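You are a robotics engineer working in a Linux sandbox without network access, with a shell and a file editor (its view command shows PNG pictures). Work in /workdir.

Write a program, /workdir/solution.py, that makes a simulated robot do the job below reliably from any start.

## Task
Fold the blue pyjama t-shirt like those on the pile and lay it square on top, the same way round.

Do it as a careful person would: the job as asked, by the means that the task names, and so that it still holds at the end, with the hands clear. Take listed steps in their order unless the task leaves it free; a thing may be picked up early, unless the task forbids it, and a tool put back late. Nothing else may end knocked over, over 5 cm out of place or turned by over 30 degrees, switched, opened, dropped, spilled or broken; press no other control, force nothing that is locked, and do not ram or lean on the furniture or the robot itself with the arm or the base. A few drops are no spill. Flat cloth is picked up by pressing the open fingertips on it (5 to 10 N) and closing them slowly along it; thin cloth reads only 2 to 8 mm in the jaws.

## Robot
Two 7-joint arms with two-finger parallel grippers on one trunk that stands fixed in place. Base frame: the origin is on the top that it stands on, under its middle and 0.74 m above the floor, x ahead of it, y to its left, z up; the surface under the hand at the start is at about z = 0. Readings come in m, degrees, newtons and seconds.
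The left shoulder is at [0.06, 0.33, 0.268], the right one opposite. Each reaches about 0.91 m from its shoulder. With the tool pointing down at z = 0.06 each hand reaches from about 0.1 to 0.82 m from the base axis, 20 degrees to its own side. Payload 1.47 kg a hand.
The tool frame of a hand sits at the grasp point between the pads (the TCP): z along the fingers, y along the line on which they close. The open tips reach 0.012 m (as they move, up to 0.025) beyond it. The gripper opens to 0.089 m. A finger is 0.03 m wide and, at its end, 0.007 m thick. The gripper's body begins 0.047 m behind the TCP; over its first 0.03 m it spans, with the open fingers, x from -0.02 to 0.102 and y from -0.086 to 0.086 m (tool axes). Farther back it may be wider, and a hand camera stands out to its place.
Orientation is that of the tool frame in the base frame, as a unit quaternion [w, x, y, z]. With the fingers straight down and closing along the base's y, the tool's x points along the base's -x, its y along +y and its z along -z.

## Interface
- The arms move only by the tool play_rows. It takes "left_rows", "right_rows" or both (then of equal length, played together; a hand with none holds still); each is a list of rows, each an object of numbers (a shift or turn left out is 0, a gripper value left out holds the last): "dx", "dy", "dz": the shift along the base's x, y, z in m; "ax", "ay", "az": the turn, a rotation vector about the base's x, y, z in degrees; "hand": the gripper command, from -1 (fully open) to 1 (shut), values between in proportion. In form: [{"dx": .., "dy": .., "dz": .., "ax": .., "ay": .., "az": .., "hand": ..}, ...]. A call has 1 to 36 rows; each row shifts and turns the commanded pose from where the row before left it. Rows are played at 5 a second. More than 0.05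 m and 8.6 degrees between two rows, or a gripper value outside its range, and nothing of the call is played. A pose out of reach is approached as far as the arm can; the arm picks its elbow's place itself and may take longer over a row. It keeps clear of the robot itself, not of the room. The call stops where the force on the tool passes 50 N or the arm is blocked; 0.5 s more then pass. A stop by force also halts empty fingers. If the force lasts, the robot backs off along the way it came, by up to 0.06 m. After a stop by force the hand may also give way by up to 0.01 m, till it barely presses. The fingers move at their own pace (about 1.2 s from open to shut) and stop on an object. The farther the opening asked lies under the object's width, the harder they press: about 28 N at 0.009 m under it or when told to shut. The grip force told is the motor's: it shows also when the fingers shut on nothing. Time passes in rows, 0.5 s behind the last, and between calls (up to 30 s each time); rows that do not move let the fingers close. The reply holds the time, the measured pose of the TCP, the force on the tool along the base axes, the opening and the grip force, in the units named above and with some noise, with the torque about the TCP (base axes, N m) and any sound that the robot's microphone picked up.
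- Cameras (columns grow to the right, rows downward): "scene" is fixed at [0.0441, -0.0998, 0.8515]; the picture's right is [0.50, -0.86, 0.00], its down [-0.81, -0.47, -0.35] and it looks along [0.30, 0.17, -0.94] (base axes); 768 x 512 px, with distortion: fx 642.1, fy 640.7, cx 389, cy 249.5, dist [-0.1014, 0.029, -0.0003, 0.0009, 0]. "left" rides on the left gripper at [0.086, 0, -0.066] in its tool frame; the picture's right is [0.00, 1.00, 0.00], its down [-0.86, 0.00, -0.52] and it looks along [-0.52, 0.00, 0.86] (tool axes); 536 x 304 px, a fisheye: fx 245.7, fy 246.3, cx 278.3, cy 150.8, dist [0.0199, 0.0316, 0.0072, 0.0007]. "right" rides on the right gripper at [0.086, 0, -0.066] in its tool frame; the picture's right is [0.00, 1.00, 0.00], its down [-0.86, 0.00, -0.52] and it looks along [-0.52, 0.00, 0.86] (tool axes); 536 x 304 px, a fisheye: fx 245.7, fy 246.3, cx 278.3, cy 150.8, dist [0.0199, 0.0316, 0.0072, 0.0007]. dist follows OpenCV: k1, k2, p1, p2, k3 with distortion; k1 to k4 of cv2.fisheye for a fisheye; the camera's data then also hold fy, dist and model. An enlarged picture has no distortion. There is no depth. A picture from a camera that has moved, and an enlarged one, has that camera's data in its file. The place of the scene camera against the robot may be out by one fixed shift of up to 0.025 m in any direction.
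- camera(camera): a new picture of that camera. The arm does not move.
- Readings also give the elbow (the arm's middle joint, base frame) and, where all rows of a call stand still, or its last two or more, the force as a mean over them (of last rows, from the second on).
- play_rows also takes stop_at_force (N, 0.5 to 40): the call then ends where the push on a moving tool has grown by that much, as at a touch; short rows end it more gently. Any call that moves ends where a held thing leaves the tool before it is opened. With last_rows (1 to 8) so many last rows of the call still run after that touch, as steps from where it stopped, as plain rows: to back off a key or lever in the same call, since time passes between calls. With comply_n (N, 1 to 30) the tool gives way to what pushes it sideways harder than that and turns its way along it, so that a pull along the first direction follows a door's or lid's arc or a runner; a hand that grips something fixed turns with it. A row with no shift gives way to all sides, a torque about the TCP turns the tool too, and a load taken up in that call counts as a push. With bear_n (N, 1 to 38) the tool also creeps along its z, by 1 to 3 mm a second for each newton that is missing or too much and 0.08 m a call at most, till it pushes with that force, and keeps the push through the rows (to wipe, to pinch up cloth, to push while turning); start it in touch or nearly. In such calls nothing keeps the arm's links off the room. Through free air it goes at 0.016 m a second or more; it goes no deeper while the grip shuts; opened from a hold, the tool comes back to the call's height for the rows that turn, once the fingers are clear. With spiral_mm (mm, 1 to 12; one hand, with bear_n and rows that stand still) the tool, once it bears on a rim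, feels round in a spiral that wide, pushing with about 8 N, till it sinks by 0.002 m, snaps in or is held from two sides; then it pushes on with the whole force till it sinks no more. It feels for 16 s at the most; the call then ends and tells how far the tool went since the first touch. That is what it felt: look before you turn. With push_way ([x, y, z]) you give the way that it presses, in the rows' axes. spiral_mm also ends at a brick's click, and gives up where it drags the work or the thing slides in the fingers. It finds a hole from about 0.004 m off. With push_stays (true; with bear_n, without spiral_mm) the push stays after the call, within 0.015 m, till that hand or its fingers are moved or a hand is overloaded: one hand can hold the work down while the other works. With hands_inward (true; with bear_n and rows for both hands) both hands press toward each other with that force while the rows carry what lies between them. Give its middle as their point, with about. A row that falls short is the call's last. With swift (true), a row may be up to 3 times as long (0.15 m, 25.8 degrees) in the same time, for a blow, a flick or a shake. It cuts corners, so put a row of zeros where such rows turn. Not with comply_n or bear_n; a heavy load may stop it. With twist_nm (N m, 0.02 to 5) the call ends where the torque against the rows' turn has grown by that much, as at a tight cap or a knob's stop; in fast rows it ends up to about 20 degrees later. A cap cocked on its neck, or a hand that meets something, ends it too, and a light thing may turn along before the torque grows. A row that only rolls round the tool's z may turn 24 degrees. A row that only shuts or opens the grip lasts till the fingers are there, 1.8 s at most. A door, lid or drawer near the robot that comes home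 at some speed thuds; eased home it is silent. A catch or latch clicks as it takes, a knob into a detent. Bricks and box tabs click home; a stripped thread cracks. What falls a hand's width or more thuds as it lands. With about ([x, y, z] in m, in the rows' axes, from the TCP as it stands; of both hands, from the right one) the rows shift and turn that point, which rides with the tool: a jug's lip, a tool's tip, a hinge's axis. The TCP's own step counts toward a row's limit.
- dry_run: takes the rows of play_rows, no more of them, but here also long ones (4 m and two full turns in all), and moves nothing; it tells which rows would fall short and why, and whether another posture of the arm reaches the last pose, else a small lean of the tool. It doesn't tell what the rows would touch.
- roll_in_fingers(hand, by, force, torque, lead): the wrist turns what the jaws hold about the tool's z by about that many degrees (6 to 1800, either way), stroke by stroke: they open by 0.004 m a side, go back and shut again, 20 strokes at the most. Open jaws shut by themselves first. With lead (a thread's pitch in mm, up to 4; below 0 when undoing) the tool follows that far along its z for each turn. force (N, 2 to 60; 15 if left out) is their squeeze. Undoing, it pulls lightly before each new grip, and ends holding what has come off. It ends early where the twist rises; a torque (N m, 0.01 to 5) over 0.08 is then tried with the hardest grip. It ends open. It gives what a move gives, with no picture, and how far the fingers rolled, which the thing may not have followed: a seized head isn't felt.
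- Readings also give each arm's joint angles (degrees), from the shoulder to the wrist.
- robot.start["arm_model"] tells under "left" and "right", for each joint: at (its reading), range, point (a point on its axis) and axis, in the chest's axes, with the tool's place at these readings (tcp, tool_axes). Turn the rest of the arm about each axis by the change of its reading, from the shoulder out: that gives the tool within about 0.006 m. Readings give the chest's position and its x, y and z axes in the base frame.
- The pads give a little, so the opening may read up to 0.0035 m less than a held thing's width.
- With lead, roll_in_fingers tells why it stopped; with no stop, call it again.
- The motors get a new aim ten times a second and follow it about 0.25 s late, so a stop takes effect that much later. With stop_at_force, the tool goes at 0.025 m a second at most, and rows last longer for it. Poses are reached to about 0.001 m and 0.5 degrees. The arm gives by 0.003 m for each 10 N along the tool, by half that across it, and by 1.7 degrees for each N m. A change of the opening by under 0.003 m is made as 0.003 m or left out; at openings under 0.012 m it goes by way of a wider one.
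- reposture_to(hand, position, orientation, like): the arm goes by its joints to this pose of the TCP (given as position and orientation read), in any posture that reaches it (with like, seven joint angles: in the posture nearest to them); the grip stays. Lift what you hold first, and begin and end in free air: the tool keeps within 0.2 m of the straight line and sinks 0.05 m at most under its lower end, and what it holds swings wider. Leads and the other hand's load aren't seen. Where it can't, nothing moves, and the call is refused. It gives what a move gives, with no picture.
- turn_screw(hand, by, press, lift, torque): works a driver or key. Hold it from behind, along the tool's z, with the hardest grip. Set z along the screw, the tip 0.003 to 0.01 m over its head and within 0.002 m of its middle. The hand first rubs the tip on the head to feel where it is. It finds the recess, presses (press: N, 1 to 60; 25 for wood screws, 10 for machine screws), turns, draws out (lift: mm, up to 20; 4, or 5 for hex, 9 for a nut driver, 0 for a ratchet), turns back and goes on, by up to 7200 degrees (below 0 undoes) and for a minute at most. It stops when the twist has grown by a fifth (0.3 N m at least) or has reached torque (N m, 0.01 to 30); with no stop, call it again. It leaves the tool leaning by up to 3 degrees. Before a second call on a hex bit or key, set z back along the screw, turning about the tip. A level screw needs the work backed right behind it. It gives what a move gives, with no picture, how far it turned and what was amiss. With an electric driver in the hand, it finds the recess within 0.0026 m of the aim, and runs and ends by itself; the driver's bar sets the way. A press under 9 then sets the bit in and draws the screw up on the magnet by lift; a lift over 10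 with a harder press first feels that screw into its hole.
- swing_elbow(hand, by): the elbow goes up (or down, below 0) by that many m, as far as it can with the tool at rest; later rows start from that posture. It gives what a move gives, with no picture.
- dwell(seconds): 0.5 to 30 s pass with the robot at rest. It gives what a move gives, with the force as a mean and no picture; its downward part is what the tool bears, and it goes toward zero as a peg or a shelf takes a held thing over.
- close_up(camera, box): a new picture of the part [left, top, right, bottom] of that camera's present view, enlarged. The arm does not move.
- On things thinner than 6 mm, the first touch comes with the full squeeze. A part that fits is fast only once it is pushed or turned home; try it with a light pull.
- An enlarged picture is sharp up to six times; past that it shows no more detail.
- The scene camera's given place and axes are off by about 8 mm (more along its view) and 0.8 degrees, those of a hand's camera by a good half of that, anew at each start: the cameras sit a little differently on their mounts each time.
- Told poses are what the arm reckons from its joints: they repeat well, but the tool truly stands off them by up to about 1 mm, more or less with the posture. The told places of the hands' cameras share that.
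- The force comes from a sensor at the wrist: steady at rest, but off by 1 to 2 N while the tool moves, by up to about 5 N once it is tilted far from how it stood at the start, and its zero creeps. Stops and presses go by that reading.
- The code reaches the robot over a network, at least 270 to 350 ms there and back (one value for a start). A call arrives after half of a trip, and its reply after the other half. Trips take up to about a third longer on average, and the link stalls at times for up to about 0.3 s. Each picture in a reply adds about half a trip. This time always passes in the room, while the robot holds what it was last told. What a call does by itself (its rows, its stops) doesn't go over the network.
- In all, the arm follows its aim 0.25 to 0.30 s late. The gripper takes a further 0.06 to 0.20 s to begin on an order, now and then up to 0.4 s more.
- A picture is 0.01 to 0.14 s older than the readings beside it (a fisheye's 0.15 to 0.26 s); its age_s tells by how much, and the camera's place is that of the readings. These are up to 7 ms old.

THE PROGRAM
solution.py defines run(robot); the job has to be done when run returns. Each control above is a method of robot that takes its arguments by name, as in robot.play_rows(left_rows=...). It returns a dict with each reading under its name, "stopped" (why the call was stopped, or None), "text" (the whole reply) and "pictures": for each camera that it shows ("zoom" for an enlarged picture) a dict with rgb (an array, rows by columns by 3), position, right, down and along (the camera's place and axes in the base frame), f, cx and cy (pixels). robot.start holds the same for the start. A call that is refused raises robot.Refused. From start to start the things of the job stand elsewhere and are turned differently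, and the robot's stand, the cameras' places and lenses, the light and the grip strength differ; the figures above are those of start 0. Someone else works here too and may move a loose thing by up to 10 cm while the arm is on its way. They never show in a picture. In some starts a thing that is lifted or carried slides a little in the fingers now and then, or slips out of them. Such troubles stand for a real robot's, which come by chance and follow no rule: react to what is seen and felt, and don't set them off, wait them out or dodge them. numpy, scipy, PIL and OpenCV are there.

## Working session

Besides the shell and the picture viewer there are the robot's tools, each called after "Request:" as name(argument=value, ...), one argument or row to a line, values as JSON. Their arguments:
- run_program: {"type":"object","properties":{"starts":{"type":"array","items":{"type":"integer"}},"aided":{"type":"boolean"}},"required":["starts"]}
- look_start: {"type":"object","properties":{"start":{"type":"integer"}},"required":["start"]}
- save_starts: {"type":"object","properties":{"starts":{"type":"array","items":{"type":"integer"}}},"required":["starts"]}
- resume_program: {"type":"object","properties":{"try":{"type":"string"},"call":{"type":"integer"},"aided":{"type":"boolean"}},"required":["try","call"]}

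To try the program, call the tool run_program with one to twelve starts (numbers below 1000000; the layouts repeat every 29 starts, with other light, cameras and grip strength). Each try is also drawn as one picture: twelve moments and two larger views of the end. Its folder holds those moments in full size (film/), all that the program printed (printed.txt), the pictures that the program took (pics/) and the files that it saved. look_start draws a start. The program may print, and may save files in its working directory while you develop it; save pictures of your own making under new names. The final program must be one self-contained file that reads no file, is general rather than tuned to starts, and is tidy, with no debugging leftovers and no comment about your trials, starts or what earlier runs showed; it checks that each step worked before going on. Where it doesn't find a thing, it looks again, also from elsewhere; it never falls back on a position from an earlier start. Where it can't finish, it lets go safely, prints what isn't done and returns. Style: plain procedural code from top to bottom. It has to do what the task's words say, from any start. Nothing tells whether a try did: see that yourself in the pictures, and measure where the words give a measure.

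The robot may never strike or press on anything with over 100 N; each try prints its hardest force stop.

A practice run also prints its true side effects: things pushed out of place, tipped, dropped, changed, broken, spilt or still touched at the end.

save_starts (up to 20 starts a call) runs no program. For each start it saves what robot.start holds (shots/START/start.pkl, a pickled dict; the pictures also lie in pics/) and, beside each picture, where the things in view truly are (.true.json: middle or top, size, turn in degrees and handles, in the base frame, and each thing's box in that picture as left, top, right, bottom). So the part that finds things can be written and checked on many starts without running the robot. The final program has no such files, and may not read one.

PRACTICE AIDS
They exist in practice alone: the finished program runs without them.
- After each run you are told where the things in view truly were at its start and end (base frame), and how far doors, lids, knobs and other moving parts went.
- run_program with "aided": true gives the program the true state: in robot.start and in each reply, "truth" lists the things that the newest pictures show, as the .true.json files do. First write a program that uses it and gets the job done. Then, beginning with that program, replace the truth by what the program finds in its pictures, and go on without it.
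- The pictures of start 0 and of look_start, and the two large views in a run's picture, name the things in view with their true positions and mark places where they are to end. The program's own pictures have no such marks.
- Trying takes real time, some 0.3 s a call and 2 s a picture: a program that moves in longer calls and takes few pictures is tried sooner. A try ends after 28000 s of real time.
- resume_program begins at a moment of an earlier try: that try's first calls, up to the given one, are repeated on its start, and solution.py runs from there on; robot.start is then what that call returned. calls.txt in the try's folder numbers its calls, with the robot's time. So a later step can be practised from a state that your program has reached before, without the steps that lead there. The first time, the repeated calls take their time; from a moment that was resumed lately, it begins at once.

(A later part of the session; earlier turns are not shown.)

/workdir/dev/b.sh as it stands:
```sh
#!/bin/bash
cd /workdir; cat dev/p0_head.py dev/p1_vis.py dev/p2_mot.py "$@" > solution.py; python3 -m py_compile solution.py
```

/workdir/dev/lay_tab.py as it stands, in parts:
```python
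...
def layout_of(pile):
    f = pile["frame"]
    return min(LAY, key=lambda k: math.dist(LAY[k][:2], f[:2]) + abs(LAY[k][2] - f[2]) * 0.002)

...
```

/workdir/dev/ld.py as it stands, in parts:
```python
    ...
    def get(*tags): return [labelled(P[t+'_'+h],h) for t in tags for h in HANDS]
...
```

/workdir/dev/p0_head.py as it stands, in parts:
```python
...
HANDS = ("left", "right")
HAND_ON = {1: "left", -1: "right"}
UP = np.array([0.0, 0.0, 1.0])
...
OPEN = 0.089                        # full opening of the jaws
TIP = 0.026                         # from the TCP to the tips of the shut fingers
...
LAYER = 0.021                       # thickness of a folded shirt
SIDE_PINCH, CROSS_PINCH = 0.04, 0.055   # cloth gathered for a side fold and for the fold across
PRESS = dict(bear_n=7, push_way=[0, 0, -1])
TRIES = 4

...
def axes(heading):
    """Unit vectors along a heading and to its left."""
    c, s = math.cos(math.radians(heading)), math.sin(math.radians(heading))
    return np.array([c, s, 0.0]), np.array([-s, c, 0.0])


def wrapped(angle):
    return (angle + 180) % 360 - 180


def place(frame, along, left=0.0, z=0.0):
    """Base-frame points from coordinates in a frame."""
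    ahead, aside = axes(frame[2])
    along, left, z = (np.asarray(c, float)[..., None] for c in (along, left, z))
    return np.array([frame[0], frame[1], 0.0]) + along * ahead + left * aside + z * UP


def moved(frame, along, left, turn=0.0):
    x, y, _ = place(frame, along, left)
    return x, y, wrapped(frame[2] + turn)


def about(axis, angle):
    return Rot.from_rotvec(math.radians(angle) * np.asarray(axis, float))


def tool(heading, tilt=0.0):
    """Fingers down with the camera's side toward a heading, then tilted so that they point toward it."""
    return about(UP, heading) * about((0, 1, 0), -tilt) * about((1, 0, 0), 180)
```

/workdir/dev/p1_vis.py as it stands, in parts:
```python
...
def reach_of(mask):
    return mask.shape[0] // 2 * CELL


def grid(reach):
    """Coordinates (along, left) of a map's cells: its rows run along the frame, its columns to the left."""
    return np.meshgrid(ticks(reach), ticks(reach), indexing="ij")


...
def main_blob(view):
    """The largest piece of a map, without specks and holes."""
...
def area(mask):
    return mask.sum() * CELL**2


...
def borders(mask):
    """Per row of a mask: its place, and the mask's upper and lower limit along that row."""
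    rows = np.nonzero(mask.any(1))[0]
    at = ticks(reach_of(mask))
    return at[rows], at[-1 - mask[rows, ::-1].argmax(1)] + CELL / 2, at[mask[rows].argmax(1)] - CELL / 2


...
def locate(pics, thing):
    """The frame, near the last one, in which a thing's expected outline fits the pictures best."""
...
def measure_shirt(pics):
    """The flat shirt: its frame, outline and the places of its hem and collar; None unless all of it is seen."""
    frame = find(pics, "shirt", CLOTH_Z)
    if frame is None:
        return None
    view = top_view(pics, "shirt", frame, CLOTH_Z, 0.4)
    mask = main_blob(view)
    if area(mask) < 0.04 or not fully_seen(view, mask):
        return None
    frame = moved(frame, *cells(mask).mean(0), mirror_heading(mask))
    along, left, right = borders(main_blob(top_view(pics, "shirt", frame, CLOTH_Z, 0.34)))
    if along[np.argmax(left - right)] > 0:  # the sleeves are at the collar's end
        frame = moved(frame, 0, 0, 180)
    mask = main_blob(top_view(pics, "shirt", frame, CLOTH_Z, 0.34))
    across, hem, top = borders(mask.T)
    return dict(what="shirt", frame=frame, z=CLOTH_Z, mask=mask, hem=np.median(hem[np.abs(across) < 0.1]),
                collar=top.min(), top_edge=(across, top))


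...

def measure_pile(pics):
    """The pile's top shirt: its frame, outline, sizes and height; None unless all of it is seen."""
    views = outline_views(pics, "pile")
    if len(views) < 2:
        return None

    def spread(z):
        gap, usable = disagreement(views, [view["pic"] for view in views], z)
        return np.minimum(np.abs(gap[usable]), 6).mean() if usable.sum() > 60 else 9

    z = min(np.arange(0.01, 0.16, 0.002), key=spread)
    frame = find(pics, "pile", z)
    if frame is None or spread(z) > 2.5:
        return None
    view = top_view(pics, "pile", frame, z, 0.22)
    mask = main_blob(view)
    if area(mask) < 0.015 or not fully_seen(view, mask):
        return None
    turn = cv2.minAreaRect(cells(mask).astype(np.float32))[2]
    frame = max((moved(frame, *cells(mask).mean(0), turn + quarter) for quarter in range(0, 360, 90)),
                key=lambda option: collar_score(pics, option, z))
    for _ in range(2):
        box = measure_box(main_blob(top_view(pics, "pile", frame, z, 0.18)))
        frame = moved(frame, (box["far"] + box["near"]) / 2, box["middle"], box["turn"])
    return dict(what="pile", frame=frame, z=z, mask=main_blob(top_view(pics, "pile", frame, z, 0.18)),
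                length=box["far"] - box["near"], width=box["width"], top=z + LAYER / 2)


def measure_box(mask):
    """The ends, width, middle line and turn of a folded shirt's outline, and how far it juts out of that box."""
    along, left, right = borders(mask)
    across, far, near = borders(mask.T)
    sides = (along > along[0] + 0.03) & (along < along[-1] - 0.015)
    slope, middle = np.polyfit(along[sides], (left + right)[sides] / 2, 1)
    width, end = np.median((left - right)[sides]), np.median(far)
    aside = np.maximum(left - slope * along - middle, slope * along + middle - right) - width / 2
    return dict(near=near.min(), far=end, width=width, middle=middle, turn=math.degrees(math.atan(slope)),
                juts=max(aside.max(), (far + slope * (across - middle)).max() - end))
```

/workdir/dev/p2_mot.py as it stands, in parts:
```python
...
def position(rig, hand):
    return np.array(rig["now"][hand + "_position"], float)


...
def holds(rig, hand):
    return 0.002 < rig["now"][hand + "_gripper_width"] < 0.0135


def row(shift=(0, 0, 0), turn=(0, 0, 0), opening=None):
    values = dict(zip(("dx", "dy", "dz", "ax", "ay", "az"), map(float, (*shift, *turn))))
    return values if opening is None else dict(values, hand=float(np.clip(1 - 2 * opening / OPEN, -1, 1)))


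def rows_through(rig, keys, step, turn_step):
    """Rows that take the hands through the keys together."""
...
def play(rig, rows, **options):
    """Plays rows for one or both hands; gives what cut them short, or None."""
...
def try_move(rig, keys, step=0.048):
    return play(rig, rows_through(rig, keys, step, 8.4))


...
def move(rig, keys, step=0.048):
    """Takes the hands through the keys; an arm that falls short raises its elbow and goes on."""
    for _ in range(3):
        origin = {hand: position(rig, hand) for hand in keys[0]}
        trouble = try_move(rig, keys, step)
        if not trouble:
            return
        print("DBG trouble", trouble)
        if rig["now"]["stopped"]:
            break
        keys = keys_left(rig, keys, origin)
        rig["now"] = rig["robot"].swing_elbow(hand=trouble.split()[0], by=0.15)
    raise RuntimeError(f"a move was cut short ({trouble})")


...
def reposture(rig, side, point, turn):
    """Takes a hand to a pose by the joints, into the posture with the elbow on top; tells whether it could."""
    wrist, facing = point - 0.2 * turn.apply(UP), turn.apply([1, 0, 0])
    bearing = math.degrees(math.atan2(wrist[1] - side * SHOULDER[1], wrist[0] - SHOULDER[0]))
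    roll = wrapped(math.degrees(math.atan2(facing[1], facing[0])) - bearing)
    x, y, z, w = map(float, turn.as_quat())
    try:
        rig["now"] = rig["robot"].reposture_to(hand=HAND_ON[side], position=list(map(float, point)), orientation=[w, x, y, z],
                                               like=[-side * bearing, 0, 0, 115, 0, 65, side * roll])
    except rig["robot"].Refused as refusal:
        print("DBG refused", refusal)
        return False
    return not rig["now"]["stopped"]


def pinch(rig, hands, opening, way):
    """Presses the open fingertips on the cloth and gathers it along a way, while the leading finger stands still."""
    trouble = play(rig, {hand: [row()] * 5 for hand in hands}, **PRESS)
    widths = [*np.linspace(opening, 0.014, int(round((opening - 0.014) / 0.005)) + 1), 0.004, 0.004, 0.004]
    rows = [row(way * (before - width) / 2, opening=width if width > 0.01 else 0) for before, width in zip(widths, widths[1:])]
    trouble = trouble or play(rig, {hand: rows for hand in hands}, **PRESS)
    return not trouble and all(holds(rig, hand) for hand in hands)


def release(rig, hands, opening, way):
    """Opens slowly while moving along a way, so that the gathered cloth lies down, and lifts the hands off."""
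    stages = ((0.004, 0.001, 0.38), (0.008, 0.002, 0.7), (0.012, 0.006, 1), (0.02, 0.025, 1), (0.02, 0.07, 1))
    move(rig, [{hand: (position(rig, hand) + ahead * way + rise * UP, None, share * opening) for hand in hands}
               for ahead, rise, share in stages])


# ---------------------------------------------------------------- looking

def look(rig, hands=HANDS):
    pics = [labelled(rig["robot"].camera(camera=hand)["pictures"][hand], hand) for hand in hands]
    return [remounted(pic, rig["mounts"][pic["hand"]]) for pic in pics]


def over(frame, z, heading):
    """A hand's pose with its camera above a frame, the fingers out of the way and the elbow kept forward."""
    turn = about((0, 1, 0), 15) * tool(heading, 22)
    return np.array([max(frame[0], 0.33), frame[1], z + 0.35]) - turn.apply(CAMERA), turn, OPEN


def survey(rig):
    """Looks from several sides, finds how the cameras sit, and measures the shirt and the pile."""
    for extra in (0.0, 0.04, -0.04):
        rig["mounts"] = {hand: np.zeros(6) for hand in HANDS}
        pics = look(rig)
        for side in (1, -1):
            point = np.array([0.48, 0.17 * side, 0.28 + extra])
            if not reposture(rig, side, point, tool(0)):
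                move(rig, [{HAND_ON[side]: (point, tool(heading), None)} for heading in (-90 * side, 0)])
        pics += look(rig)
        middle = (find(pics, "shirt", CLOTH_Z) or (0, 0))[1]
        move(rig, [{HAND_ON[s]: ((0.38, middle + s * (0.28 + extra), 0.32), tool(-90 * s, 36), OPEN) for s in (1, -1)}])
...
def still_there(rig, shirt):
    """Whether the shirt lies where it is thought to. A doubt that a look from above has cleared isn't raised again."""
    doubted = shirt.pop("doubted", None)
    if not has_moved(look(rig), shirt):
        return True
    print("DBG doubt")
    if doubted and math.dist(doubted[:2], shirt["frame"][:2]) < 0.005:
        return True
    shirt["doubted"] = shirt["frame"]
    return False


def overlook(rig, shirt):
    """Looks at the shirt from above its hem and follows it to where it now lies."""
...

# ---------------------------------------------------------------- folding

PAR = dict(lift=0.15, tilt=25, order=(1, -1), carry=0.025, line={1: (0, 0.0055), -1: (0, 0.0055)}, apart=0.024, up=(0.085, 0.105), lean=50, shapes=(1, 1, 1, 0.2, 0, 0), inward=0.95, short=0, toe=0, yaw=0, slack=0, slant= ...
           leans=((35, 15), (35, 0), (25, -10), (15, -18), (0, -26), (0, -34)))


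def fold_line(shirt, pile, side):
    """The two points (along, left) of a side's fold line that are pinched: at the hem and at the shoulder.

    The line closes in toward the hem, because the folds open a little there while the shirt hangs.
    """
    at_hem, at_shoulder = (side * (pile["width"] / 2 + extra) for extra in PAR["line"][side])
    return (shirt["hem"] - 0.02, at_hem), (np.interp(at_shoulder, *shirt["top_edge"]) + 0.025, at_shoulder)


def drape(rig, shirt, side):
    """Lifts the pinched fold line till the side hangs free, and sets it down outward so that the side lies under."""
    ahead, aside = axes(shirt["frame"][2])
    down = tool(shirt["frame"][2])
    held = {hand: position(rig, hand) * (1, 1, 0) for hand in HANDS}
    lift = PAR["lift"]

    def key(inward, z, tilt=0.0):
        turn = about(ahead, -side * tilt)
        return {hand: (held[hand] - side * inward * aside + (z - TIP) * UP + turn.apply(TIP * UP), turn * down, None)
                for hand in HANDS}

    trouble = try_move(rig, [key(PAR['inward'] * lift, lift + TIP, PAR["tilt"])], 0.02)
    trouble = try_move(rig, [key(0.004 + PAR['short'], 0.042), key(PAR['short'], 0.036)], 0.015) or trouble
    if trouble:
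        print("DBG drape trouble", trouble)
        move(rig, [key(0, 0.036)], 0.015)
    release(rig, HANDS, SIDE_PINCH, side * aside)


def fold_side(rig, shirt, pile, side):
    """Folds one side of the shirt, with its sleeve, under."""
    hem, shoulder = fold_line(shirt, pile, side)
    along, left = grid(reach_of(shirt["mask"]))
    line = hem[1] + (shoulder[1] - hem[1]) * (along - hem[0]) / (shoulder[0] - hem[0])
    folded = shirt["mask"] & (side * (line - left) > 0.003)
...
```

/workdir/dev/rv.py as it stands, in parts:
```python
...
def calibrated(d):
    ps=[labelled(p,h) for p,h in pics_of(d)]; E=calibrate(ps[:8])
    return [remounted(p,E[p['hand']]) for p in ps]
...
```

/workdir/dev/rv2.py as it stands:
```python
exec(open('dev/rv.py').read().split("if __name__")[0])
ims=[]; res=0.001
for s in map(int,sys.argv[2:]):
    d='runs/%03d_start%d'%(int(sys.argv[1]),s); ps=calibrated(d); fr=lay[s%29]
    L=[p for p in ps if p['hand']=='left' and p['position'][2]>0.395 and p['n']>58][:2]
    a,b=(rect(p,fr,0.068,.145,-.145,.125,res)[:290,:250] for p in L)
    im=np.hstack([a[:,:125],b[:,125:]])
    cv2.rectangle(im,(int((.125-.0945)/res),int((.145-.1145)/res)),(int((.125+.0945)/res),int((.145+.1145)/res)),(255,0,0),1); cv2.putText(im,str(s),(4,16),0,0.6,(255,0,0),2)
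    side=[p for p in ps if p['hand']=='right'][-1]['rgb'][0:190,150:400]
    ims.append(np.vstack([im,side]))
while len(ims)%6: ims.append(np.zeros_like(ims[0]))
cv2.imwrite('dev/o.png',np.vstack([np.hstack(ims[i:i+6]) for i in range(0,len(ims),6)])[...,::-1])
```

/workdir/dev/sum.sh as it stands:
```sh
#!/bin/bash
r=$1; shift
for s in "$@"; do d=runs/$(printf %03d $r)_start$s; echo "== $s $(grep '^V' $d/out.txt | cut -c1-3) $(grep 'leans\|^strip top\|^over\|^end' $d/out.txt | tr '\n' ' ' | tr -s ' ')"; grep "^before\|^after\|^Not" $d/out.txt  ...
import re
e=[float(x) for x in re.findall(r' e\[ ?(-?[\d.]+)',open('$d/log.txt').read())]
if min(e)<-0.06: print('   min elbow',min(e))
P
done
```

View /workdir/dev/o.png

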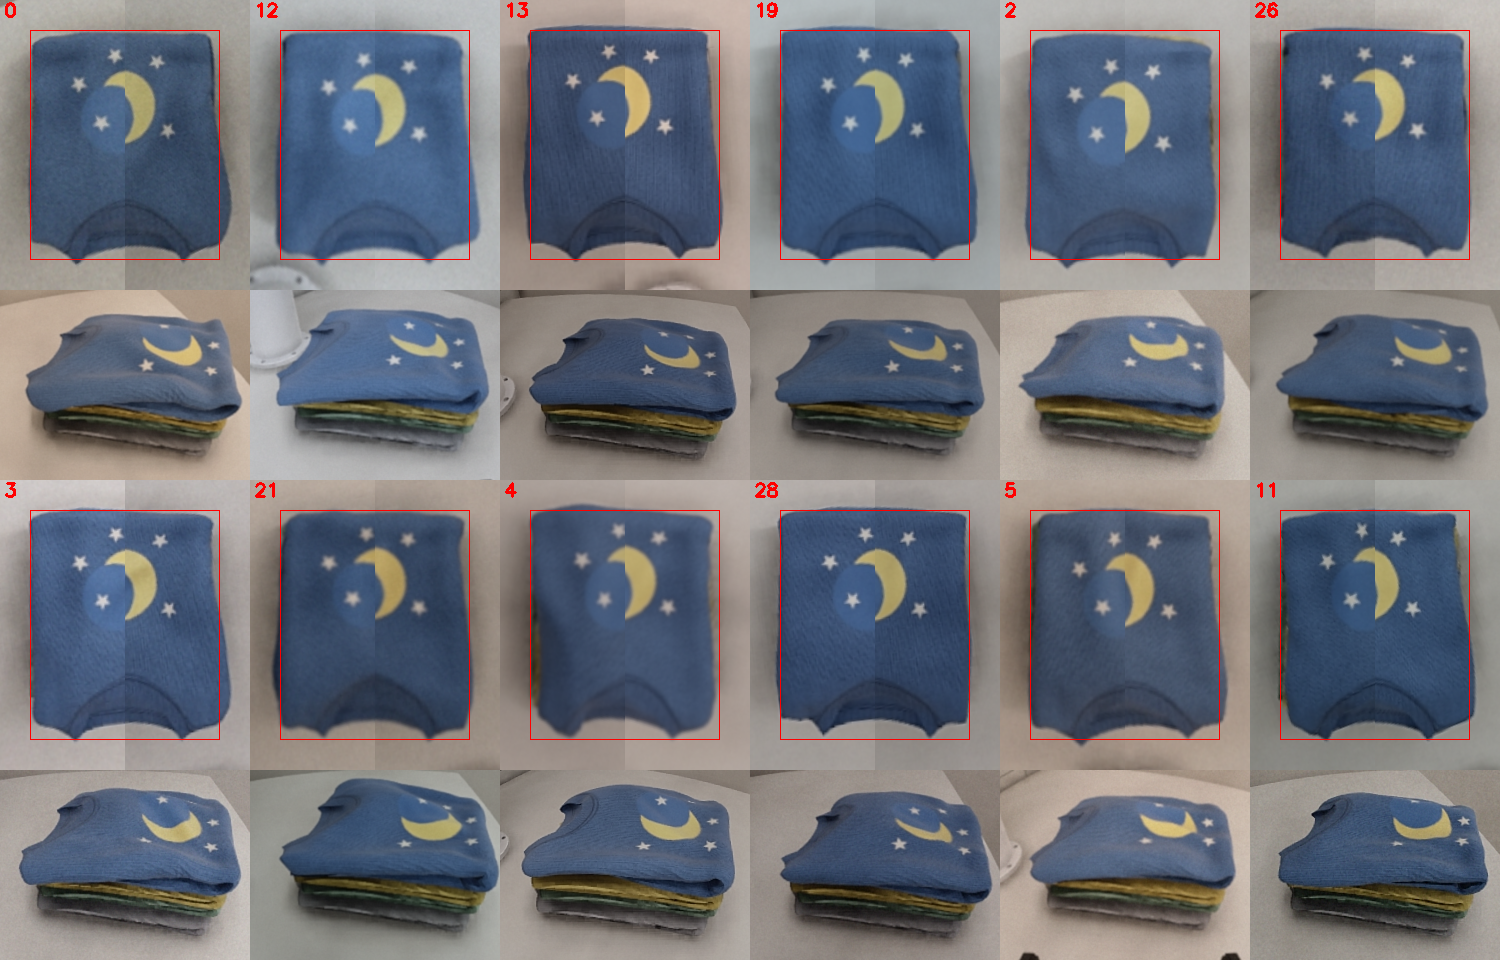

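```bash
cd /workdir
grep -l "doubt\|pinch failed\|drape trouble\|refused" runs/01[0-3]*/out.txt; cp dev/p2_mot.py dev/p2_old.py; cp dev/p1_vis.py dev/p1_old.py
python3 - <<'E'
s=open('dev/p0_head.py').read()
s=s.replace('''SIDE_PINCH, CROSS_PINCH''','''RIM = 0.0055                        # its rounded edge, outside the lit face
SIDE_PINCH, CROSS_PINCH''',1)
s=s.replace('''PRESS = dict(''','''SLANT = 45                          # of the hand that reaches across to the pile
TOE_IN = 23                         # of the carrying fingers; it keeps the hanging side folds shut
PRESS = dict(''',1)
s=s.replace('''TRIES = 4''','''EDGE_LIMIT, JUT_LIMIT = 0.025, 0.015    # of a neat fold
TRIES = 4''',1)
open('dev/p0_head.py','w').write(s)

s=open('dev/p1_vis.py').read()
s=s.replace('''length=box["far"] - box["near"], width=box["width"], top=z + LAYER / 2)''','''length=box["far"] - box["near"] + 2 * RIM, width=box["width"] + 2 * RIM, top=z + LAYER / 2)''')
a=s.index('def measure_box'); b=s.index('def measure_pile')
box='''def measure_box(mask):
    """The ends, width, middle line and turn of a folded shirt's outline."""
    along, left, right = borders(mask)
    _, far, near = borders(mask.T)
    sides = (along > along[0] + 0.03) & (along < along[-1] - 0.015)
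    slope, middle = np.polyfit(along[sides], (left + right)[sides] / 2, 1)
    return dict(near=near.min(), far=np.median(far), width=np.median((left - right)[sides]), middle=middle,
                turn=math.degrees(math.atan(slope)))


'''
s=s[:b]+box+s[b:a]
s=s.replace('''                collar=top.min(), top_edge=(across, top))''','''                collar=top.min(), top_edge=(across, top), span=np.ptp(across))''')
s=s.replace('''its frame, outline and the places of its hem and collar; None''','''its frame, outline, span and the places of its hem and collar; None''')
open('dev/p1_vis.py','w').write(s)

s=open('dev/p2_old.py').read()
s=s.replace('''        print("DBG trouble", trouble)\n''','').replace('''    except rig["robot"].Refused as refusal:
        print("DBG refused", refusal)
''','''    except rig["robot"].Refused:
''').replace('''    print("DBG doubt")\n''','')
a=s.index("# ---------------------------------------------------------------- looking")
s=s[:a]+'''def let_go(rig):
    """Lowers what is still held till the hands touch down, opens them and lifts them clear."""
    holding = [hand for hand in HANDS if holds(rig, hand)]
    if holding:
        drop = max(0.0, min(position(rig, hand)[2] for hand in holding) - 0.045)
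        keys = [{hand: (position(rig, hand) - drop * UP, None, None) for hand in holding}]
        play(rig, rows_through(rig, keys, 0.01, 8.4), stop_at_force=6)
    play(rig, {hand: [row(opening=CROSS_PINCH)] for hand in HANDS})
    for hand in HANDS:
        rise = np.clip(0.22 - position(rig, hand)[2], 0, 0.12)
        try_move(rig, [{hand: (position(rig, hand) + rise * UP, None, None)}], 0.025)


'''+s[a:]
a=s.index("# ---------------------------------------------------------------- folding")
s=s[:a]+'''# ---------------------------------------------------------------- folding

ARCH = (0.42, 0.72)


def drape(rig, heading, side, lift):
    """Lifts the pinched fold line till the side hangs free, and sets it down outward so that the side lies under."""
    ahead, aside = axes(heading)
    held = {hand: position(rig, hand) * (1, 1, 0) for hand in HANDS}

    def key(inward, z, tilt):
        turn = about(ahead, -side * tilt)
        return {hand: (held[hand] - side * inward * aside + z * UP + turn.apply(TIP * UP), turn * tool(heading), None)
                for hand in HANDS}

    # If the cloth slips out of one hand, the other still brings its end back.
    try_move(rig, [key(ARCH[0] * lift, ARCH[1] * lift, 12), key(0.95 * lift, lift, 25)], 0.02)
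    if try_move(rig, [key(0.004, 0.016, 0), key(0, 0.01, 0)], 0.015):
        move(rig, [key(0, 0.01, 0)], 0.015)
    release(rig, HANDS, SIDE_PINCH, side * aside)


def fold_side(rig, shirt, pile, side):
    """Folds one side of the shirt, with its sleeve, under, along a line that leaves the pile's width."""
    line = side * pile["width"] / 2
    ends = {HAND_ON[side]: shirt["hem"] - 0.02, HAND_ON[-side]: np.interp(line, *shirt["top_edge"]) + 0.025}
    lift = (shirt["span"] - pile["width"] - SIDE_PINCH) / 2 + 0.008
    folded = shirt["mask"] & (side * (line - grid(reach_of(shirt["mask"]))[1]) > 0.003)

    def hover(z):
        return {hand: (place(shirt["frame"], end, line, z), tool(shirt["frame"][2]), SIDE_PINCH) for hand, end in ends.items()}

    for _ in range(TRIES):
        heading = shirt["frame"][2]
        move(rig, [hover(0.13)])
        reposture(rig, -side, *hover(0.13)[HAND_ON[-side]][:2])
        move(rig, [hover(0.08)])
        if not still_there(rig, shirt):
            move(rig, [hover(0.13)])
            overlook(rig, shirt)
            continue
        move(rig, [hover(0.033)])
        if not pinch(rig, SIDE_PINCH, -side * axes(heading)[1]):
            release(rig, HANDS, SIDE_PINCH, side * axes(heading)[1])
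            overlook(rig, shirt)
            continue
        drape(rig, heading, side, lift)
        result = dict(shirt, mask=folded, z=LAYER / 3)
        if misfit(overlook(rig, result), result) < 0.02:
            shirt.update(result)
            return
        shirt["frame"] = result["frame"]
    raise RuntimeError(f"the shirt's {HAND_ON[side]} side is not folded under")


# ---------------------------------------------------------------- stacking
# A hold tells how the strip is carried: the side that the pile is on, how far each hand is from the strip's
# middle line, and the length from the held fold to the collar.

def carrying_key(hold, point, heading, leans=(0, 0), toe_in=0.0, opening=None):
    """Both hands with the middle of the held fold at a point. The near and the far one lean toward the collar's end."""
    ahead, aside = axes(heading)
    key = {}
    for side, lean, slant in zip((hold["side"], -hold["side"]), leans, (0, SLANT)):
        turn = about(ahead, -side * toe_in) * about(aside, lean)
        key[HAND_ON[side]] = (point + side * hold["apart"] * aside + turn.apply(TIP * UP),
                              turn * tool(heading + 90 * hold["side"], slant), opening)
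    return key


def pick_up(rig, shirt, hold):
    """Pinches the strip across its middle and lifts it till it hangs folded in half."""
    fold = shirt["collar"] + hold["length"] + 0.003
    for _ in range(TRIES):
        frame = shirt["frame"]
        ready = carrying_key(dict(hold, apart=0.145), place(frame, fold + 0.1, 0, 0.17), frame[2], opening=CROSS_PINCH)
        move(rig, [ready])
        for side in (1, -1):
            reposture(rig, side, *ready[HAND_ON[side]][:2])
        move(rig, [carrying_key(hold, place(frame, fold, 0, 0.08), frame[2])])
        if still_there(rig, shirt):
            move(rig, [carrying_key(hold, place(frame, fold, 0, 0.012), frame[2])])
            if pinch(rig, CROSS_PINCH, axes(frame[2])[0]):
                move(rig, [carrying_key(hold, place(frame, fold + 0.085, 0, 0.12), frame[2], (10, 0), 0.6 * TOE_IN),
                           carrying_key(hold, place(frame, fold + 0.105, 0.03 * hold["side"], hold["high"]), frame[2], (35, 0), TOE_IN)], 0.025)
                return
            release(rig, HANDS, CROSS_PINCH, -axes(frame[2])[0])
        move(rig, [ready])
        overlook(rig, shirt)
    raise RuntimeError("the strip could not be picked up")


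def laying_keys(hold, pile, far_leans):
    """From hanging over the pile's collar end to lying on the pile, and on to where the hands come off."""
    frame, hang = pile["frame"], hold["length"] - CROSS_PINCH / 2
    first, last = np.array([50, far_leans[0]]), np.array([min(20, far_leans[1] + 18), far_leans[1]])
    stages = ((0, hang + 0.03, first), (-0.012, hang + 0.005, first), (0.09, hang - 0.1, (2 * first + last) / 3),
              (hang - 0.012, 0.031, last), (hang, 0.023, last), (hang + 0.022, 0.045, last))
    return [carrying_key(hold, place(frame, along - hold["length"] / 2, 0, pile["top"] + rise), frame[2], leans, TOE_IN)
            for along, rise, leans in stages]


def plan_laying(rig, hold, pile, via=None):
    """The way onto the pile, by way of a frame if one is given, with leans that both arms can follow throughout."""
    for far_leans in ((35, 15), (35, 0), (25, -10), (15, -18), (0, -26), (0, -34)):
        keys = laying_keys(hold, pile, far_leans)
        if via:
            keys.insert(0, carrying_key(hold, place(via, 0, 0, hold["high"]), via[2], (50, far_leans[0] / 2), TOE_IN))
        if in_reach(rig, keys):
            return keys[:-1]
    raise RuntimeError("the pile is out of reach")


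def lay_on_pile(rig, shirt, pile, hold):
    """Carries the hanging shirt over the pile, looks whether that has moved, and lays the shirt on it."""
    side, goal = hold["side"], place(pile["frame"], -hold["length"] / 2)
    here = sum(position(rig, hand) for hand in HANDS) / 2
    via = (max(0.34, goal[0]), (here[1] + goal[1]) / 2, shirt["frame"][2] + wrapped(pile["frame"][2] - shirt["frame"][2]) / 2)
    keys = plan_laying(rig, hold, pile, via)
    move(rig, keys[:2], 0.025)
    for _ in range(TRIES):
        seen = locate(look(rig), pile)
        if math.dist(seen[:2], pile["frame"][:2]) < 0.01 and abs(wrapped(seen[2] - pile["frame"][2])) < 3:
            break
        pile["frame"] = seen
        keys = plan_laying(rig, hold, pile)
        move(rig, keys[:1], 0.025)
    if not all(holds(rig, hand) for hand in HANDS):
        raise RuntimeError("the shirt has slipped from a hand")
    move(rig, keys[-4:], 0.015)
    release(rig, HANDS, CROSS_PINCH - 0.005, axes(pile["frame"][2])[0])
    near, far = HAND_ON[side], HAND_ON[-side]
    move(rig, [{near: (position(rig, near) + 0.05 * UP, None, OPEN), far: (position(rig, far) + (-0.03, -0.1 * side, 0.03), None, OPEN)},
               {near: over(moved(pile["frame"], 0.08, 0.09 * side), pile["top"], 90 * side),
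                far: ((0.42, -0.05 * side, 0.26), tool(90 * side, SLANT), OPEN)}])


def inspect(rig, pile, side):
    """Measures the folded shirt against the pile, from above both of its sides."""
    hand = HAND_ON[side]
    pics = look(rig, [hand])
    move(rig, [{hand: over(moved(pile["frame"], 0.1, -0.09 * side), pile["top"], 90 * side)}])
    pics += look(rig, [hand])
    mask = main_blob(silhouette(pics, pile["frame"], pile["top"] + LAYER / 2))
    if area(mask) < pile["length"] * pile["width"] / 2:
        raise RuntimeError("the shirt is not seen on the pile")
    along, left, right = borders(mask)
    beyond = np.array([[along[-1], -along[0]], [left.max(), -right.min()]]) - np.array([[pile["length"]], [pile["width"]]]) / 2
    edges, size = np.abs(beyond).max(), np.abs(beyond.sum(1)).max()
    juts = max(left.max() - np.median(left), np.median(right) - right.min())
    report = f"edges within {edges:.3f} m and size within {size:.3f} m of the pile's, {juts:.3f} m sticking out"
    if max(edges, size) > EDGE_LIMIT or juts > JUT_LIMIT:
        raise RuntimeError("the shirt is on the pile, but not neatly: " + report)
    print("Folded and on the pile:", report)


def run(robot):
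    rig = dict(robot=robot, now=robot.start)
    try:
        shirt, pile = survey(rig)
        for side in (1, -1):
            fold_side(rig, shirt, pile, side)
        length = max(pile["length"] - 0.003, (shirt["hem"] - shirt["collar"]) / 2)
        hold = dict(side=1 if pile["frame"][1] > 0 else -1, apart=pile["width"] / 2 - 0.03, length=length, high=pile["top"] + length)
        pick_up(rig, shirt, hold)
        lay_on_pile(rig, shirt, pile, hold)
        inspect(rig, pile, hold["side"])
    except (RuntimeError, robot.Refused) as trouble:
        print("Not done:", trouble)
        let_go(rig)
'''
s=s.replace('def pinch(rig, hands, opening, way):','def pinch(rig, opening, way):')
a=s.index('def pinch('); b=s.index('def let_go')
s=s[:a]+s[a:b].replace('in hands','in HANDS').replace('def release(rig, hands, opening','def release(rig, opening')+s[b:]
s=s.replace('release(rig, HANDS, ','release(rig, ')
open('dev/p2_mot.py','w').write(s)
E
cat > dev/x5.py <<'E'


def truth(rig, tag, f):
    for c in ("left", "right", "scene"):
        for t in rig["robot"].camera(camera=c).get("truth", []):
            if "blue" in t["name"]:
                q = np.array(t["own_corners"])
                print(tag, "top", t["top_z"], "lat", np.round(1e3 * (q - place(f, 0)) @ axes(f[2])[1]).astype(int)); return

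_survey = survey
def survey(rig):
    global ARCH
    shirt, pile = _survey(rig)
    v = layout_of(pile) % 2
    ARCH = ((0.42, 0.72), (0.3, 0.7))[v]
    print("V", v, "pile %.3f %.3f %.3f span %.3f" % (pile["length"], pile["width"], pile["top"], shirt["span"]))
    return shirt, pile

_misfit = misfit
def misfit(pics, thing):
    m = _misfit(pics, thing); print("misfit %.3f" % m, np.round(thing["frame"], 3)); return m

_pick_up = pick_up
def pick_up(rig, shirt, hold):
    truth(rig, "strip", shirt["frame"]); _pick_up(rig, shirt, hold)

_in_reach = in_reach
def in_reach(rig, keys):
    ok = _in_reach(rig, keys); print("leans", "ok" if ok else "no"); return ok

_silhouette = silhouette
def silhouette(pics, frame, z):
    v = _silhouette(pics, frame, z); a, l, r = borders(main_blob(v)); at = np.array([-.09, -.06, -.03, .01, .05, .09])
    print("before L", np.round(1e3 * np.interp(at, a, l)).astype(int), "R", np.round(-1e3 * np.interp(at, a, r)).astype(int), "max %.0f %.0f" % (1e3 * l.max(), -1e3 * r.min()), "ends %.0f %.0f" % (1e3 * a[0], 1e3 * a[-1]))
    return v

_inspect = inspect
def inspect(rig, pile, side):
    f = pile["frame"]
    try: _inspect(rig, pile, side)
    except RuntimeError as e: print("Not done", e)
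    move(rig, [{"left": (position(rig, "left") + (0.03, 0.2, 0), None, None)}])
    try_move(rig, [{"right": (place(f, 0.03, -0.22, 0.12), tool(f[2] + 100, 70), None)}])
    truth(rig, "end", f); look(rig, ["right"])

_print = print
def print(*a, **k):
    with open("out.txt", "a") as f: _print(*a, file=f)
    if str(a[0]).startswith("Not"): _print(*a)
E
dev/b.sh dev/dbg.py dev/lay_tab.py dev/x5.py; python3 -m pyflakes solution.py 2>&1 | head; python3 - <<'E'
import os; os.chdir('/workdir')
exec(open('dev/rv.py').read().split("if __name__")[0])
for s in (0,13,28):
    ps=calibrated('runs/013_start%d'%s)[:8]; sh=measure_shirt(ps); p=measure_pile(ps)
    print(round(sh['span'],3), round(sh['hem']-sh['collar'],3), round(p['length'],3), round(p['width'],3), 'lift', (sh['span']-p['width']-.04)/2+.008)
E
```

```text
python3.13: No module named pyflakes
0.512 0.444 0.233 0.189 lift 0.14950000000000002
0.514 0.45 0.233 0.189 lift 0.15050000000000002
0.512 0.448 0.229 0.189 lift 0.14950000000000002
```

Request:
run_program(
  starts=[6,8,14,16,18,22,24,25,9,17,23,27],
  aided=true,
)

```text
start 6: the program ran to its end; ended at 128 s after 67 calls; force stops 0; side effects: none; picture: runs/014_start6/film.png
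truly, at the start (base frame, m): blue pyjama t-shirt middle [0.284, -0.05, 0.002], its own corners (two of the hem, then the upper outer ends) [[0.526, -0.2, 0.002], [0.503, 0.132, 0.002], [0.152, 0.193, 0.003], [0.187, -0.31, 0.003]], the middle of its top edge [0.081, -0.065, 0.002], 100% lying open
truly, at the end (base frame, m): blue pyjama t-shirt middle [0.406, 0.435, 0.077], its own corners (two of the hem, then the upper outer ends) [[0.325, 0.394, 0.077], [0.325, 0.414, 0.081], [0.365, 0.419, 0.074], [0.357, 0.47, 0.087]], the middle of its top edge [0.3, 0.398, 0.064], 28% lying open; folded yellow t-shirt middle [0.394, 0.432, 0.052], turned 106.0 degrees; folded green t-shirt middle [0.388, 0.436, 0.031], turned 107.0 degrees; folded grey t-shirt middle [0.384, 0.427, 0.01], turned 105.0 degrees

start 8: the program ran to its end; ended at 130 s after 67 calls; force stops 0; side effects: none; picture: runs/014_start8/film.png
truly, at the start (base frame, m): blue pyjama t-shirt middle [0.284, -0.05, 0.002], its own corners (two of the hem, then the upper outer ends) [[0.526, -0.2, 0.002], [0.503, 0.132, 0.002], [0.152, 0.193, 0.003], [0.187, -0.31, 0.003]], the middle of its top edge [0.081, -0.065, 0.002], 100% lying open; folded yellow t-shirt middle [0.324, 0.404, 0.052], turned 120.0 degrees; folded green t-shirt middle [0.319, 0.412, 0.031], turned 122.0 degrees; folded grey t-shirt middle [0.317, 0.404, 0.01], turned 119.0 degrees
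truly, at the end (base frame, m): blue pyjama t-shirt middle [0.337, 0.415, 0.077], its own corners (two of the hem, then the upper outer ends) [[0.272, 0.349, 0.071], [0.257, 0.389, 0.07], [0.3, 0.4, 0.079], [0.284, 0.423, 0.084]], the middle of its top edge [0.241, 0.351, 0.064], 28% lying open; folded yellow t-shirt middle [0.324, 0.404, 0.052], turned 120.0 degrees; folded green t-shirt middle [0.319, 0.412, 0.031], turned 122.0 degrees; folded grey t-shirt middle [0.317, 0.404, 0.01], turned 119.0 degrees

start 14: the program ran to its end; ended at 119 s after 61 calls; force stops 0; side effects: none; picture: runs/014_start14/film.png
truly, at the start (base frame, m): blue pyjama t-shirt middle [0.284, -0.05, 0.002], its own corners (two of the hem, then the upper outer ends) [[0.526, -0.2, 0.002], [0.503, 0.132, 0.002], [0.152, 0.193, 0.003], [0.187, -0.31, 0.003]], the middle of its top edge [0.081, -0.065, 0.002], 100% lying open; folded yellow t-shirt middle [0.286, 0.419, 0.052], turned 61.0 degrees
truly, at the end (base frame, m): blue pyjama t-shirt middle [0.408, -0.004, 0.024], its own corners (two of the hem, then the upper outer ends) [[0.427, -0.035, 0.004], [0.407, 0.005, 0.002], [0.447, -0.012, 0.012], [0.383, 0.007, 0.016]], the middle of its top edge [0.381, -0.007, 0.001], 19% lying open; folded yellow t-shirt middle [0.286, 0.419, 0.052], turned 61.0 degrees; folded green t-shirt middle [0.289, 0.423, 0.031], turned 62.0 degrees; folded grey t-shirt middle [0.281, 0.421, 0.01], turned 59.0 degrees
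Not done: the pile is out of reach

start 16: the program ran to its end; ended at 127 s after 66 calls; force stops 0; side effects: none; picture: runs/014_start16/film.png
truly, at the start (base frame, m): blue pyjama t-shirt middle [0.284, -0.05, 0.002], its own corners (two of the hem, then the upper outer ends) [[0.526, -0.2, 0.002], [0.503, 0.132, 0.002], [0.152, 0.193, 0.003], [0.187, -0.31, 0.003]], the middle of its top edge [0.081, -0.065, 0.002], 100% lying open; folded yellow t-shirt middle [0.358, 0.4, 0.052], turned 113.0 degrees; folded green t-shirt middle [0.352, 0.409, 0.031], turned 114.0 degrees; folded grey t-shirt middle [0.349, 0.4, 0.01], turned 112.0 degrees
truly, at the end (base frame, m): blue pyjama t-shirt middle [0.369, 0.412, 0.078], its own corners (two of the hem, then the upper outer ends) [[0.289, 0.358, 0.074], [0.28, 0.39, 0.073], [0.339, 0.397, 0.067], [0.323, 0.437, 0.088]], the middle of its top edge [0.266, 0.375, 0.064], 27% lying open; folded yellow t-shirt middle [0.358, 0.4, 0.052], turned 113.0 degrees; folded green t-shirt middle [0.352, 0.409, 0.031], turned 114.0 degrees; folded grey t-shirt middle [0.349, 0.4, 0.01], turned 112.0 degrees

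start 18: the program ran to its end; ended at 124 s after 66 calls; force stops 0; side effects: none; picture: runs/014_start18/film.png
truly, at the start (base frame, m): blue pyjama t-shirt middle [0.284, -0.05, 0.002], its own corners (two of the hem, then the upper outer ends) [[0.526, -0.2, 0.002], [0.503, 0.132, 0.002], [0.152, 0.193, 0.003], [0.187, -0.31, 0.003]], the middle of its top edge [0.081, -0.065, 0.002], 100% lying open; folded yellow t-shirt middle [0.331, 0.43, 0.052], turned 106.0 degrees
truly, at the end (base frame, m): blue pyjama t-shirt middle [0.343, 0.433, 0.078], its own corners (two of the hem, then the upper outer ends) [[0.264, 0.377, 0.076], [0.255, 0.416, 0.075], [0.305, 0.41, 0.068], [0.291, 0.449, 0.089]], the middle of its top edge [0.235, 0.403, 0.064], 28% lying open; folded yellow t-shirt middle [0.331, 0.43, 0.052], turned 106.0 degrees; folded green t-shirt middle [0.325, 0.434, 0.031], turned 107.0 degrees; folded grey t-shirt middle [0.321, 0.425, 0.01], turned 105.0 degrees

start 22: the program ran to its end; ended at 127 s after 65 calls; force stops 0; side effects: none; picture: runs/014_start22/film.png
truly, at the start (base frame, m): blue pyjama t-shirt middle [0.284, -0.05, 0.002], its own corners (two of the hem, then the upper outer ends) [[0.526, -0.2, 0.002], [0.503, 0.132, 0.002], [0.152, 0.193, 0.003], [0.187, -0.31, 0.003]], the middle of its top edge [0.081, -0.065, 0.002], 100% lying open
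truly, at the end (base frame, m): blue pyjama t-shirt middle [0.339, 0.429, 0.078], its own corners (two of the hem, then the upper outer ends) [[0.259, 0.425, 0.075], [0.296, 0.473, 0.076], [0.321, 0.456, 0.082], [0.302, 0.448, 0.075]], the middle of its top edge [0.241, 0.479, 0.064], 29% lying open; folded yellow t-shirt middle [0.329, 0.43, 0.052], turned 65.0 degrees; folded green t-shirt middle [0.33, 0.435, 0.031], turned 66.0 degrees; folded grey t-shirt middle [0.323, 0.43, 0.01], turned 63.0 degrees

start 24: the program ran to its end; ended at 123 s after 65 calls; force stops 0; side effects: none; picture: runs/014_start24/film.png
truly, at the start (base frame, m): blue pyjama t-shirt middle [0.284, -0.05, 0.002], its own corners (two of the hem, then the upper outer ends) [[0.526, -0.2, 0.002], [0.503, 0.132, 0.002], [0.152, 0.193, 0.003], [0.187, -0.31, 0.003]], the middle of its top edge [0.081, -0.065, 0.002], 100% lying open; folded yellow t-shirt middle [0.322, 0.43, 0.052], turned 70.0 degrees; folded green t-shirt middle [0.323, 0.439, 0.031], turned 71.0 degrees; folded grey t-shirt middle [0.316, 0.433, 0.01], turned 68.0 degrees
truly, at the end (base frame, m): blue pyjama t-shirt middle [0.334, 0.427, 0.079], its own corners (two of the hem, then the upper outer ends) [[0.236, 0.417, 0.083], [0.258, 0.474, 0.076], [0.285, 0.421, 0.074], [0.293, 0.472, 0.094]], the middle of its top edge [0.23, 0.468, 0.064], 28% lying open; folded yellow t-shirt middle [0.322, 0.43, 0.052], turned 70.0 degrees; folded green t-shirt middle [0.323, 0.439, 0.031], turned 71.0 degrees; folded grey t-shirt middle [0.316, 0.433, 0.01], turned 68.0 degrees

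start 25: the program ran to its end; ended at 126 s after 66 calls; force stops 0; side effects: none; picture: runs/014_start25/film.png
truly, at the start (base frame, m): blue pyjama t-shirt middle [0.284, -0.05, 0.002], its own corners (two of the hem, then the upper outer ends) [[0.527, -0.2, 0.002], [0.503, 0.132, 0.002], [0.152, 0.193, 0.003], [0.187, -0.31, 0.003]], the middle of its top edge [0.081, -0.065, 0.002], 100% lying open; folded yellow t-shirt middle [0.354, 0.322, 0.052], turned 119.0 degrees; folded green t-shirt middle [0.348, 0.331, 0.031], turned 120.0 degrees; folded grey t-shirt middle [0.346, 0.323, 0.01], turned 117.0 degrees
truly, at the end (base frame, m): blue pyjama t-shirt middle [0.364, 0.33, 0.077], its own corners (two of the hem, then the upper outer ends) [[0.292, 0.261, 0.074], [0.27, 0.307, 0.076], [0.356, 0.299, 0.079], [0.309, 0.344, 0.082]], the middle of its top edge [0.266, 0.273, 0.064], 28% lying open; folded yellow t-shirt middle [0.354, 0.322, 0.052], turned 119.0 degrees; folded green t-shirt middle [0.348, 0.331, 0.031], turned 120.0 degrees; folded grey t-shirt middle [0.346, 0.323, 0.01], turned 117.0 degrees

start 9: the program ran to its end; ended at 120 s after 65 calls; force stops 0; side effects: none; picture: runs/014_start9/film.png
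truly, at the start (base frame, m): blue pyjama t-shirt middle [0.284, -0.05, 0.002], its own corners (two of the hem, then the upper outer ends) [[0.526, -0.2, 0.002], [0.503, 0.132, 0.002], [0.152, 0.193, 0.003], [0.187, -0.31, 0.003]], the middle of its top edge [0.081, -0.065, 0.002], 100% lying open; folded yellow t-shirt middle [0.289, 0.38, 0.052], turned 66.0 degrees; folded green t-shirt middle [0.29, 0.385, 0.031], turned 67.0 degrees; folded grey t-shirt middle [0.283, 0.38, 0.01], turned 65.0 degrees
truly, at the end (base frame, m): blue pyjama t-shirt middle [0.298, 0.377, 0.077], its own corners (two of the hem, then the upper outer ends) [[0.203, 0.38, 0.072], [0.219, 0.444, 0.067], [0.25, 0.376, 0.07], [0.249, 0.414, 0.09]], the middle of its top edge [0.199, 0.421, 0.064], 29% lying open; folded yellow t-shirt middle [0.289, 0.379, 0.052], turned 66.0 degrees; folded green t-shirt middle [0.29, 0.385, 0.031], turned 67.0 degrees; folded grey t-shirt middle [0.283, 0.38, 0.01], turned 65.0 degrees

start 17: the program ran to its end; ended at 124 s after 65 calls; force stops 0; side effects: none; picture: runs/014_start17/film.png
truly, at the start (base frame, m): blue pyjama t-shirt middle [0.284, -0.05, 0.002], its own corners (two of the hem, then the upper outer ends) [[0.526, -0.2, 0.002], [0.503, 0.132, 0.002], [0.152, 0.193, 0.003], [0.187, -0.31, 0.003]], the middle of its top edge [0.081, -0.065, 0.002], 100% lying open; folded yellow t-shirt middle [0.277, 0.426, 0.052], turned 82.0 degrees; folded green t-shirt middle [0.274, 0.438, 0.031], turned 83.0 degrees; folded grey t-shirt middle [0.268, 0.435, 0.01], turned 80.0 degrees
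truly, at the end (base frame, m): blue pyjama t-shirt middle [0.288, 0.425, 0.078], its own corners (two of the hem, then the upper outer ends) [[0.191, 0.405, 0.075], [0.207, 0.466, 0.072], [0.237, 0.433, 0.067], [0.243, 0.459, 0.09]], the middle of its top edge [0.173, 0.437, 0.064], 29% lying open; folded yellow t-shirt middle [0.277, 0.426, 0.052], turned 82.0 degrees; folded green t-shirt middle [0.274, 0.438, 0.031], turned 83.0 degrees; folded grey t-shirt middle [0.268, 0.435, 0.01], turned 80.0 degrees

start 23: the program ran to its end; ended at 131 s after 65 calls; force stops 0; side effects: none; picture: runs/014_start23/film.png
truly, at the start (base frame, m): blue pyjama t-shirt middle [0.284, -0.05, 0.002], its own corners (two of the hem, then the upper outer ends) [[0.526, -0.2, 0.002], [0.503, 0.132, 0.002], [0.152, 0.193, 0.003], [0.187, -0.31, 0.003]], the middle of its top edge [0.081, -0.065, 0.002], 100% lying open; folded yellow t-shirt middle [0.391, 0.348, 0.052], turned 107.0 degrees; folded green t-shirt middle [0.384, 0.353, 0.031], turned 108.0 degrees; folded grey t-shirt middle [0.381, 0.344, 0.01], turned 106.0 degrees
truly, at the end (base frame, m): blue pyjama t-shirt middle [0.399, 0.352, 0.076], its own corners (two of the hem, then the upper outer ends) [[0.321, 0.288, 0.073], [0.311, 0.351, 0.078], [0.37, 0.338, 0.068], [0.343, 0.378, 0.088]], the middle of its top edge [0.291, 0.316, 0.064], 29% lying open; folded yellow t-shirt middle [0.391, 0.348, 0.052], turned 107.0 degrees; folded green t-shirt middle [0.384, 0.353, 0.031], turned 108.0 degrees; folded grey t-shirt middle [0.381, 0.344, 0.01], turned 106.0 degrees

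start 27: the program ran to its end; ended at 119 s after 69 calls; force stops 0; side effects: none; picture: runs/014_start27/film.png
truly, at the start (base frame, m): blue pyjama t-shirt middle [0.284, -0.05, 0.002], its own corners (two of the hem, then the upper outer ends) [[0.526, -0.2, 0.002], [0.503, 0.132, 0.002], [0.152, 0.193, 0.003], [0.187, -0.31, 0.003]], the middle of its top edge [0.081, -0.065, 0.002], 100% lying open; folded yellow t-shirt middle [0.283, 0.365, 0.052], turned 69.0 degrees; folded green t-shirt middle [0.283, 0.373, 0.031], turned 71.0 degrees; folded grey t-shirt middle [0.276, 0.368, 0.01], turned 68.0 degrees
truly, at the end (base frame, m): blue pyjama t-shirt middle [0.292, 0.364, 0.077], its own corners (two of the hem, then the upper outer ends) [[0.202, 0.362, 0.077], [0.218, 0.402, 0.068], [0.251, 0.376, 0.074], [0.241, 0.403, 0.085]], the middle of its top edge [0.181, 0.399, 0.064], 29% lying open; folded yellow t-shirt middle [0.283, 0.365, 0.052], turned 69.0 degrees; folded green t-shirt middle [0.283, 0.373, 0.031], turned 70.0 degrees; folded grey t-shirt middle [0.276, 0.368, 0.01], turned 68.0 degrees
```

```bash
cd /workdir; dev/sum.sh 14 6 8 14 16 18 22 24 25 9 17 23 27; grep -h "misfit" runs/014_start*/out.txt | cut -c8-12 | tr '\n' ' '; echo; grep -h "^Folded" runs/014_start*/out.txt | cut -c24-; python3 dev/rv2.py 14 6 8 16 18 22 24 25 9 17 23 27
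```

```text
== 6 V 0 strip top 0.023 lat [-32 35 -41 42] leans no leans no leans ok end top 0.101 lat [-16 3 -4 47] 
before L [89 97 95 91 89 83] R [93 93 91 89 87 89] max 99 95 ends -110 114
== 8 V 0 strip top 0.027 lat [-38 47 -40 23] leans no leans no leans ok end top 0.102 lat [-22 20 7 35] 
before L [81 93 95 91 89 89] R [83 95 91 89 85 85] max 97 97 ends -106 118
== 14 V 0 strip top 0.023 lat [-36 38 -46 32] leans no leans no leans no leans no leans no leans no 
Not done: the pile is out of reach
== 16 V 0 strip top 0.023 lat [-31 49 -53 28] leans no leans ok end top 0.102 lat [-12 21 4 47] 
before L [95 97 95 95 95 93] R [81 83 83 81 81 85] max 99 87 ends -106 116
== 18 V 0 strip top 0.023 lat [-37 46 -47 23] leans no leans ok end top 0.101 lat [-31 8 -12 29] 
before L [89 95 93 93 91 91] R [91 97 95 89 87 89] max 95 97 ends -110 116
== 22 V 0 strip top 0.028 lat [-54 50 -5 -18] leans ok end top 0.107 lat [-32 27 21 6] 
before L [ 99 99 101 99 95 89] R [ 99 103 97 89 87 85] max 101 103 ends -114 112
== 24 V 0 strip top 0.026 lat [-40 40 -49 37] leans ok end top 0.103 lat [-41 20 -21 30] 
before L [103 101 99 95 91 89] R [93 97 93 89 85 87] max 103 99 ends -112 118
== 25 V 1 strip top 0.025 lat [-33 59 -31 34] leans no leans ok end top 0.1 lat [-24 27 -22 40] 
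before L [89 93 93 93 91 89] R [89 95 95 91 87 89] max 95 95 ends -110 114
== 9 V 1 strip top 0.022 lat [-38 44 -31 30] leans ok end top 0.099 lat [-33 32 -19 16] 
before L [103 101 103 99 95 93] R [99 99 97 89 89 87] max 103 99 ends -114 110
== 17 V 1 strip top 0.023 lat [-41 52 -47 37] leans ok end top 0.102 lat [-31 31 2 28] 
before L [95 95 95 93 91 93] R [ 95 103 101 95 91 85] max 97 105 ends -116 116
== 23 V 1 strip top 0.029 lat [-30 48 45 36] leans ok end top 0.096 lat [-37 26 -5 42] 
before L [95 97 97 93 91 93] R [ 97 101 99 93 91 89] max 99 101 ends -112 112
== 27 V 1 strip top 0.023 lat [-37 47 -18 28] leans ok leans ok end top 0.1 lat [-22 21 4 28] 
before L [97 99 97 95 93 93] R [ 97 101 99 91 87 85] max 99 103 ends -120 112
0.007 0.009 0.009 0.007 0.009 0.009 0.009 0.007 0.007 0.012 0.011 0.012 0.009 0.009 0.007 0.009 0.009 0.009 0.007 0.011 0.009 0.012 0.008 0.010 
 edges within 0.009 m and size within 0.007 m of the pile's, 0.006 m sticking out
 edges within 0.009 m and size within 0.009 m of the pile's, 0.012 m sticking out
 edges within 0.006 m and size within 0.005 m of the pile's, 0.008 m sticking out
 edges within 0.007 m and size within 0.012 m of the pile's, 0.014 m sticking out
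 edges within 0.007 m and size within 0.011 m of the pile's, 0.008 m sticking out
 edges within 0.008 m and size within 0.011 m of the pile's, 0.011 m sticking out
 edges within 0.005 m and size within 0.005 m of the pile's, 0.006 m sticking out
 edges within 0.007 m and size within 0.009 m of the pile's, 0.012 m sticking out
 edges within 0.005 m and size within 0.005 m of the pile's, 0.008 m sticking out
 edges within 0.009 m and size within 0.005 m of the pile's, 0.010 m sticking out
 edges within 0.007 m and size within 0.009 m of the pile's, 0.010 m sticking out
```

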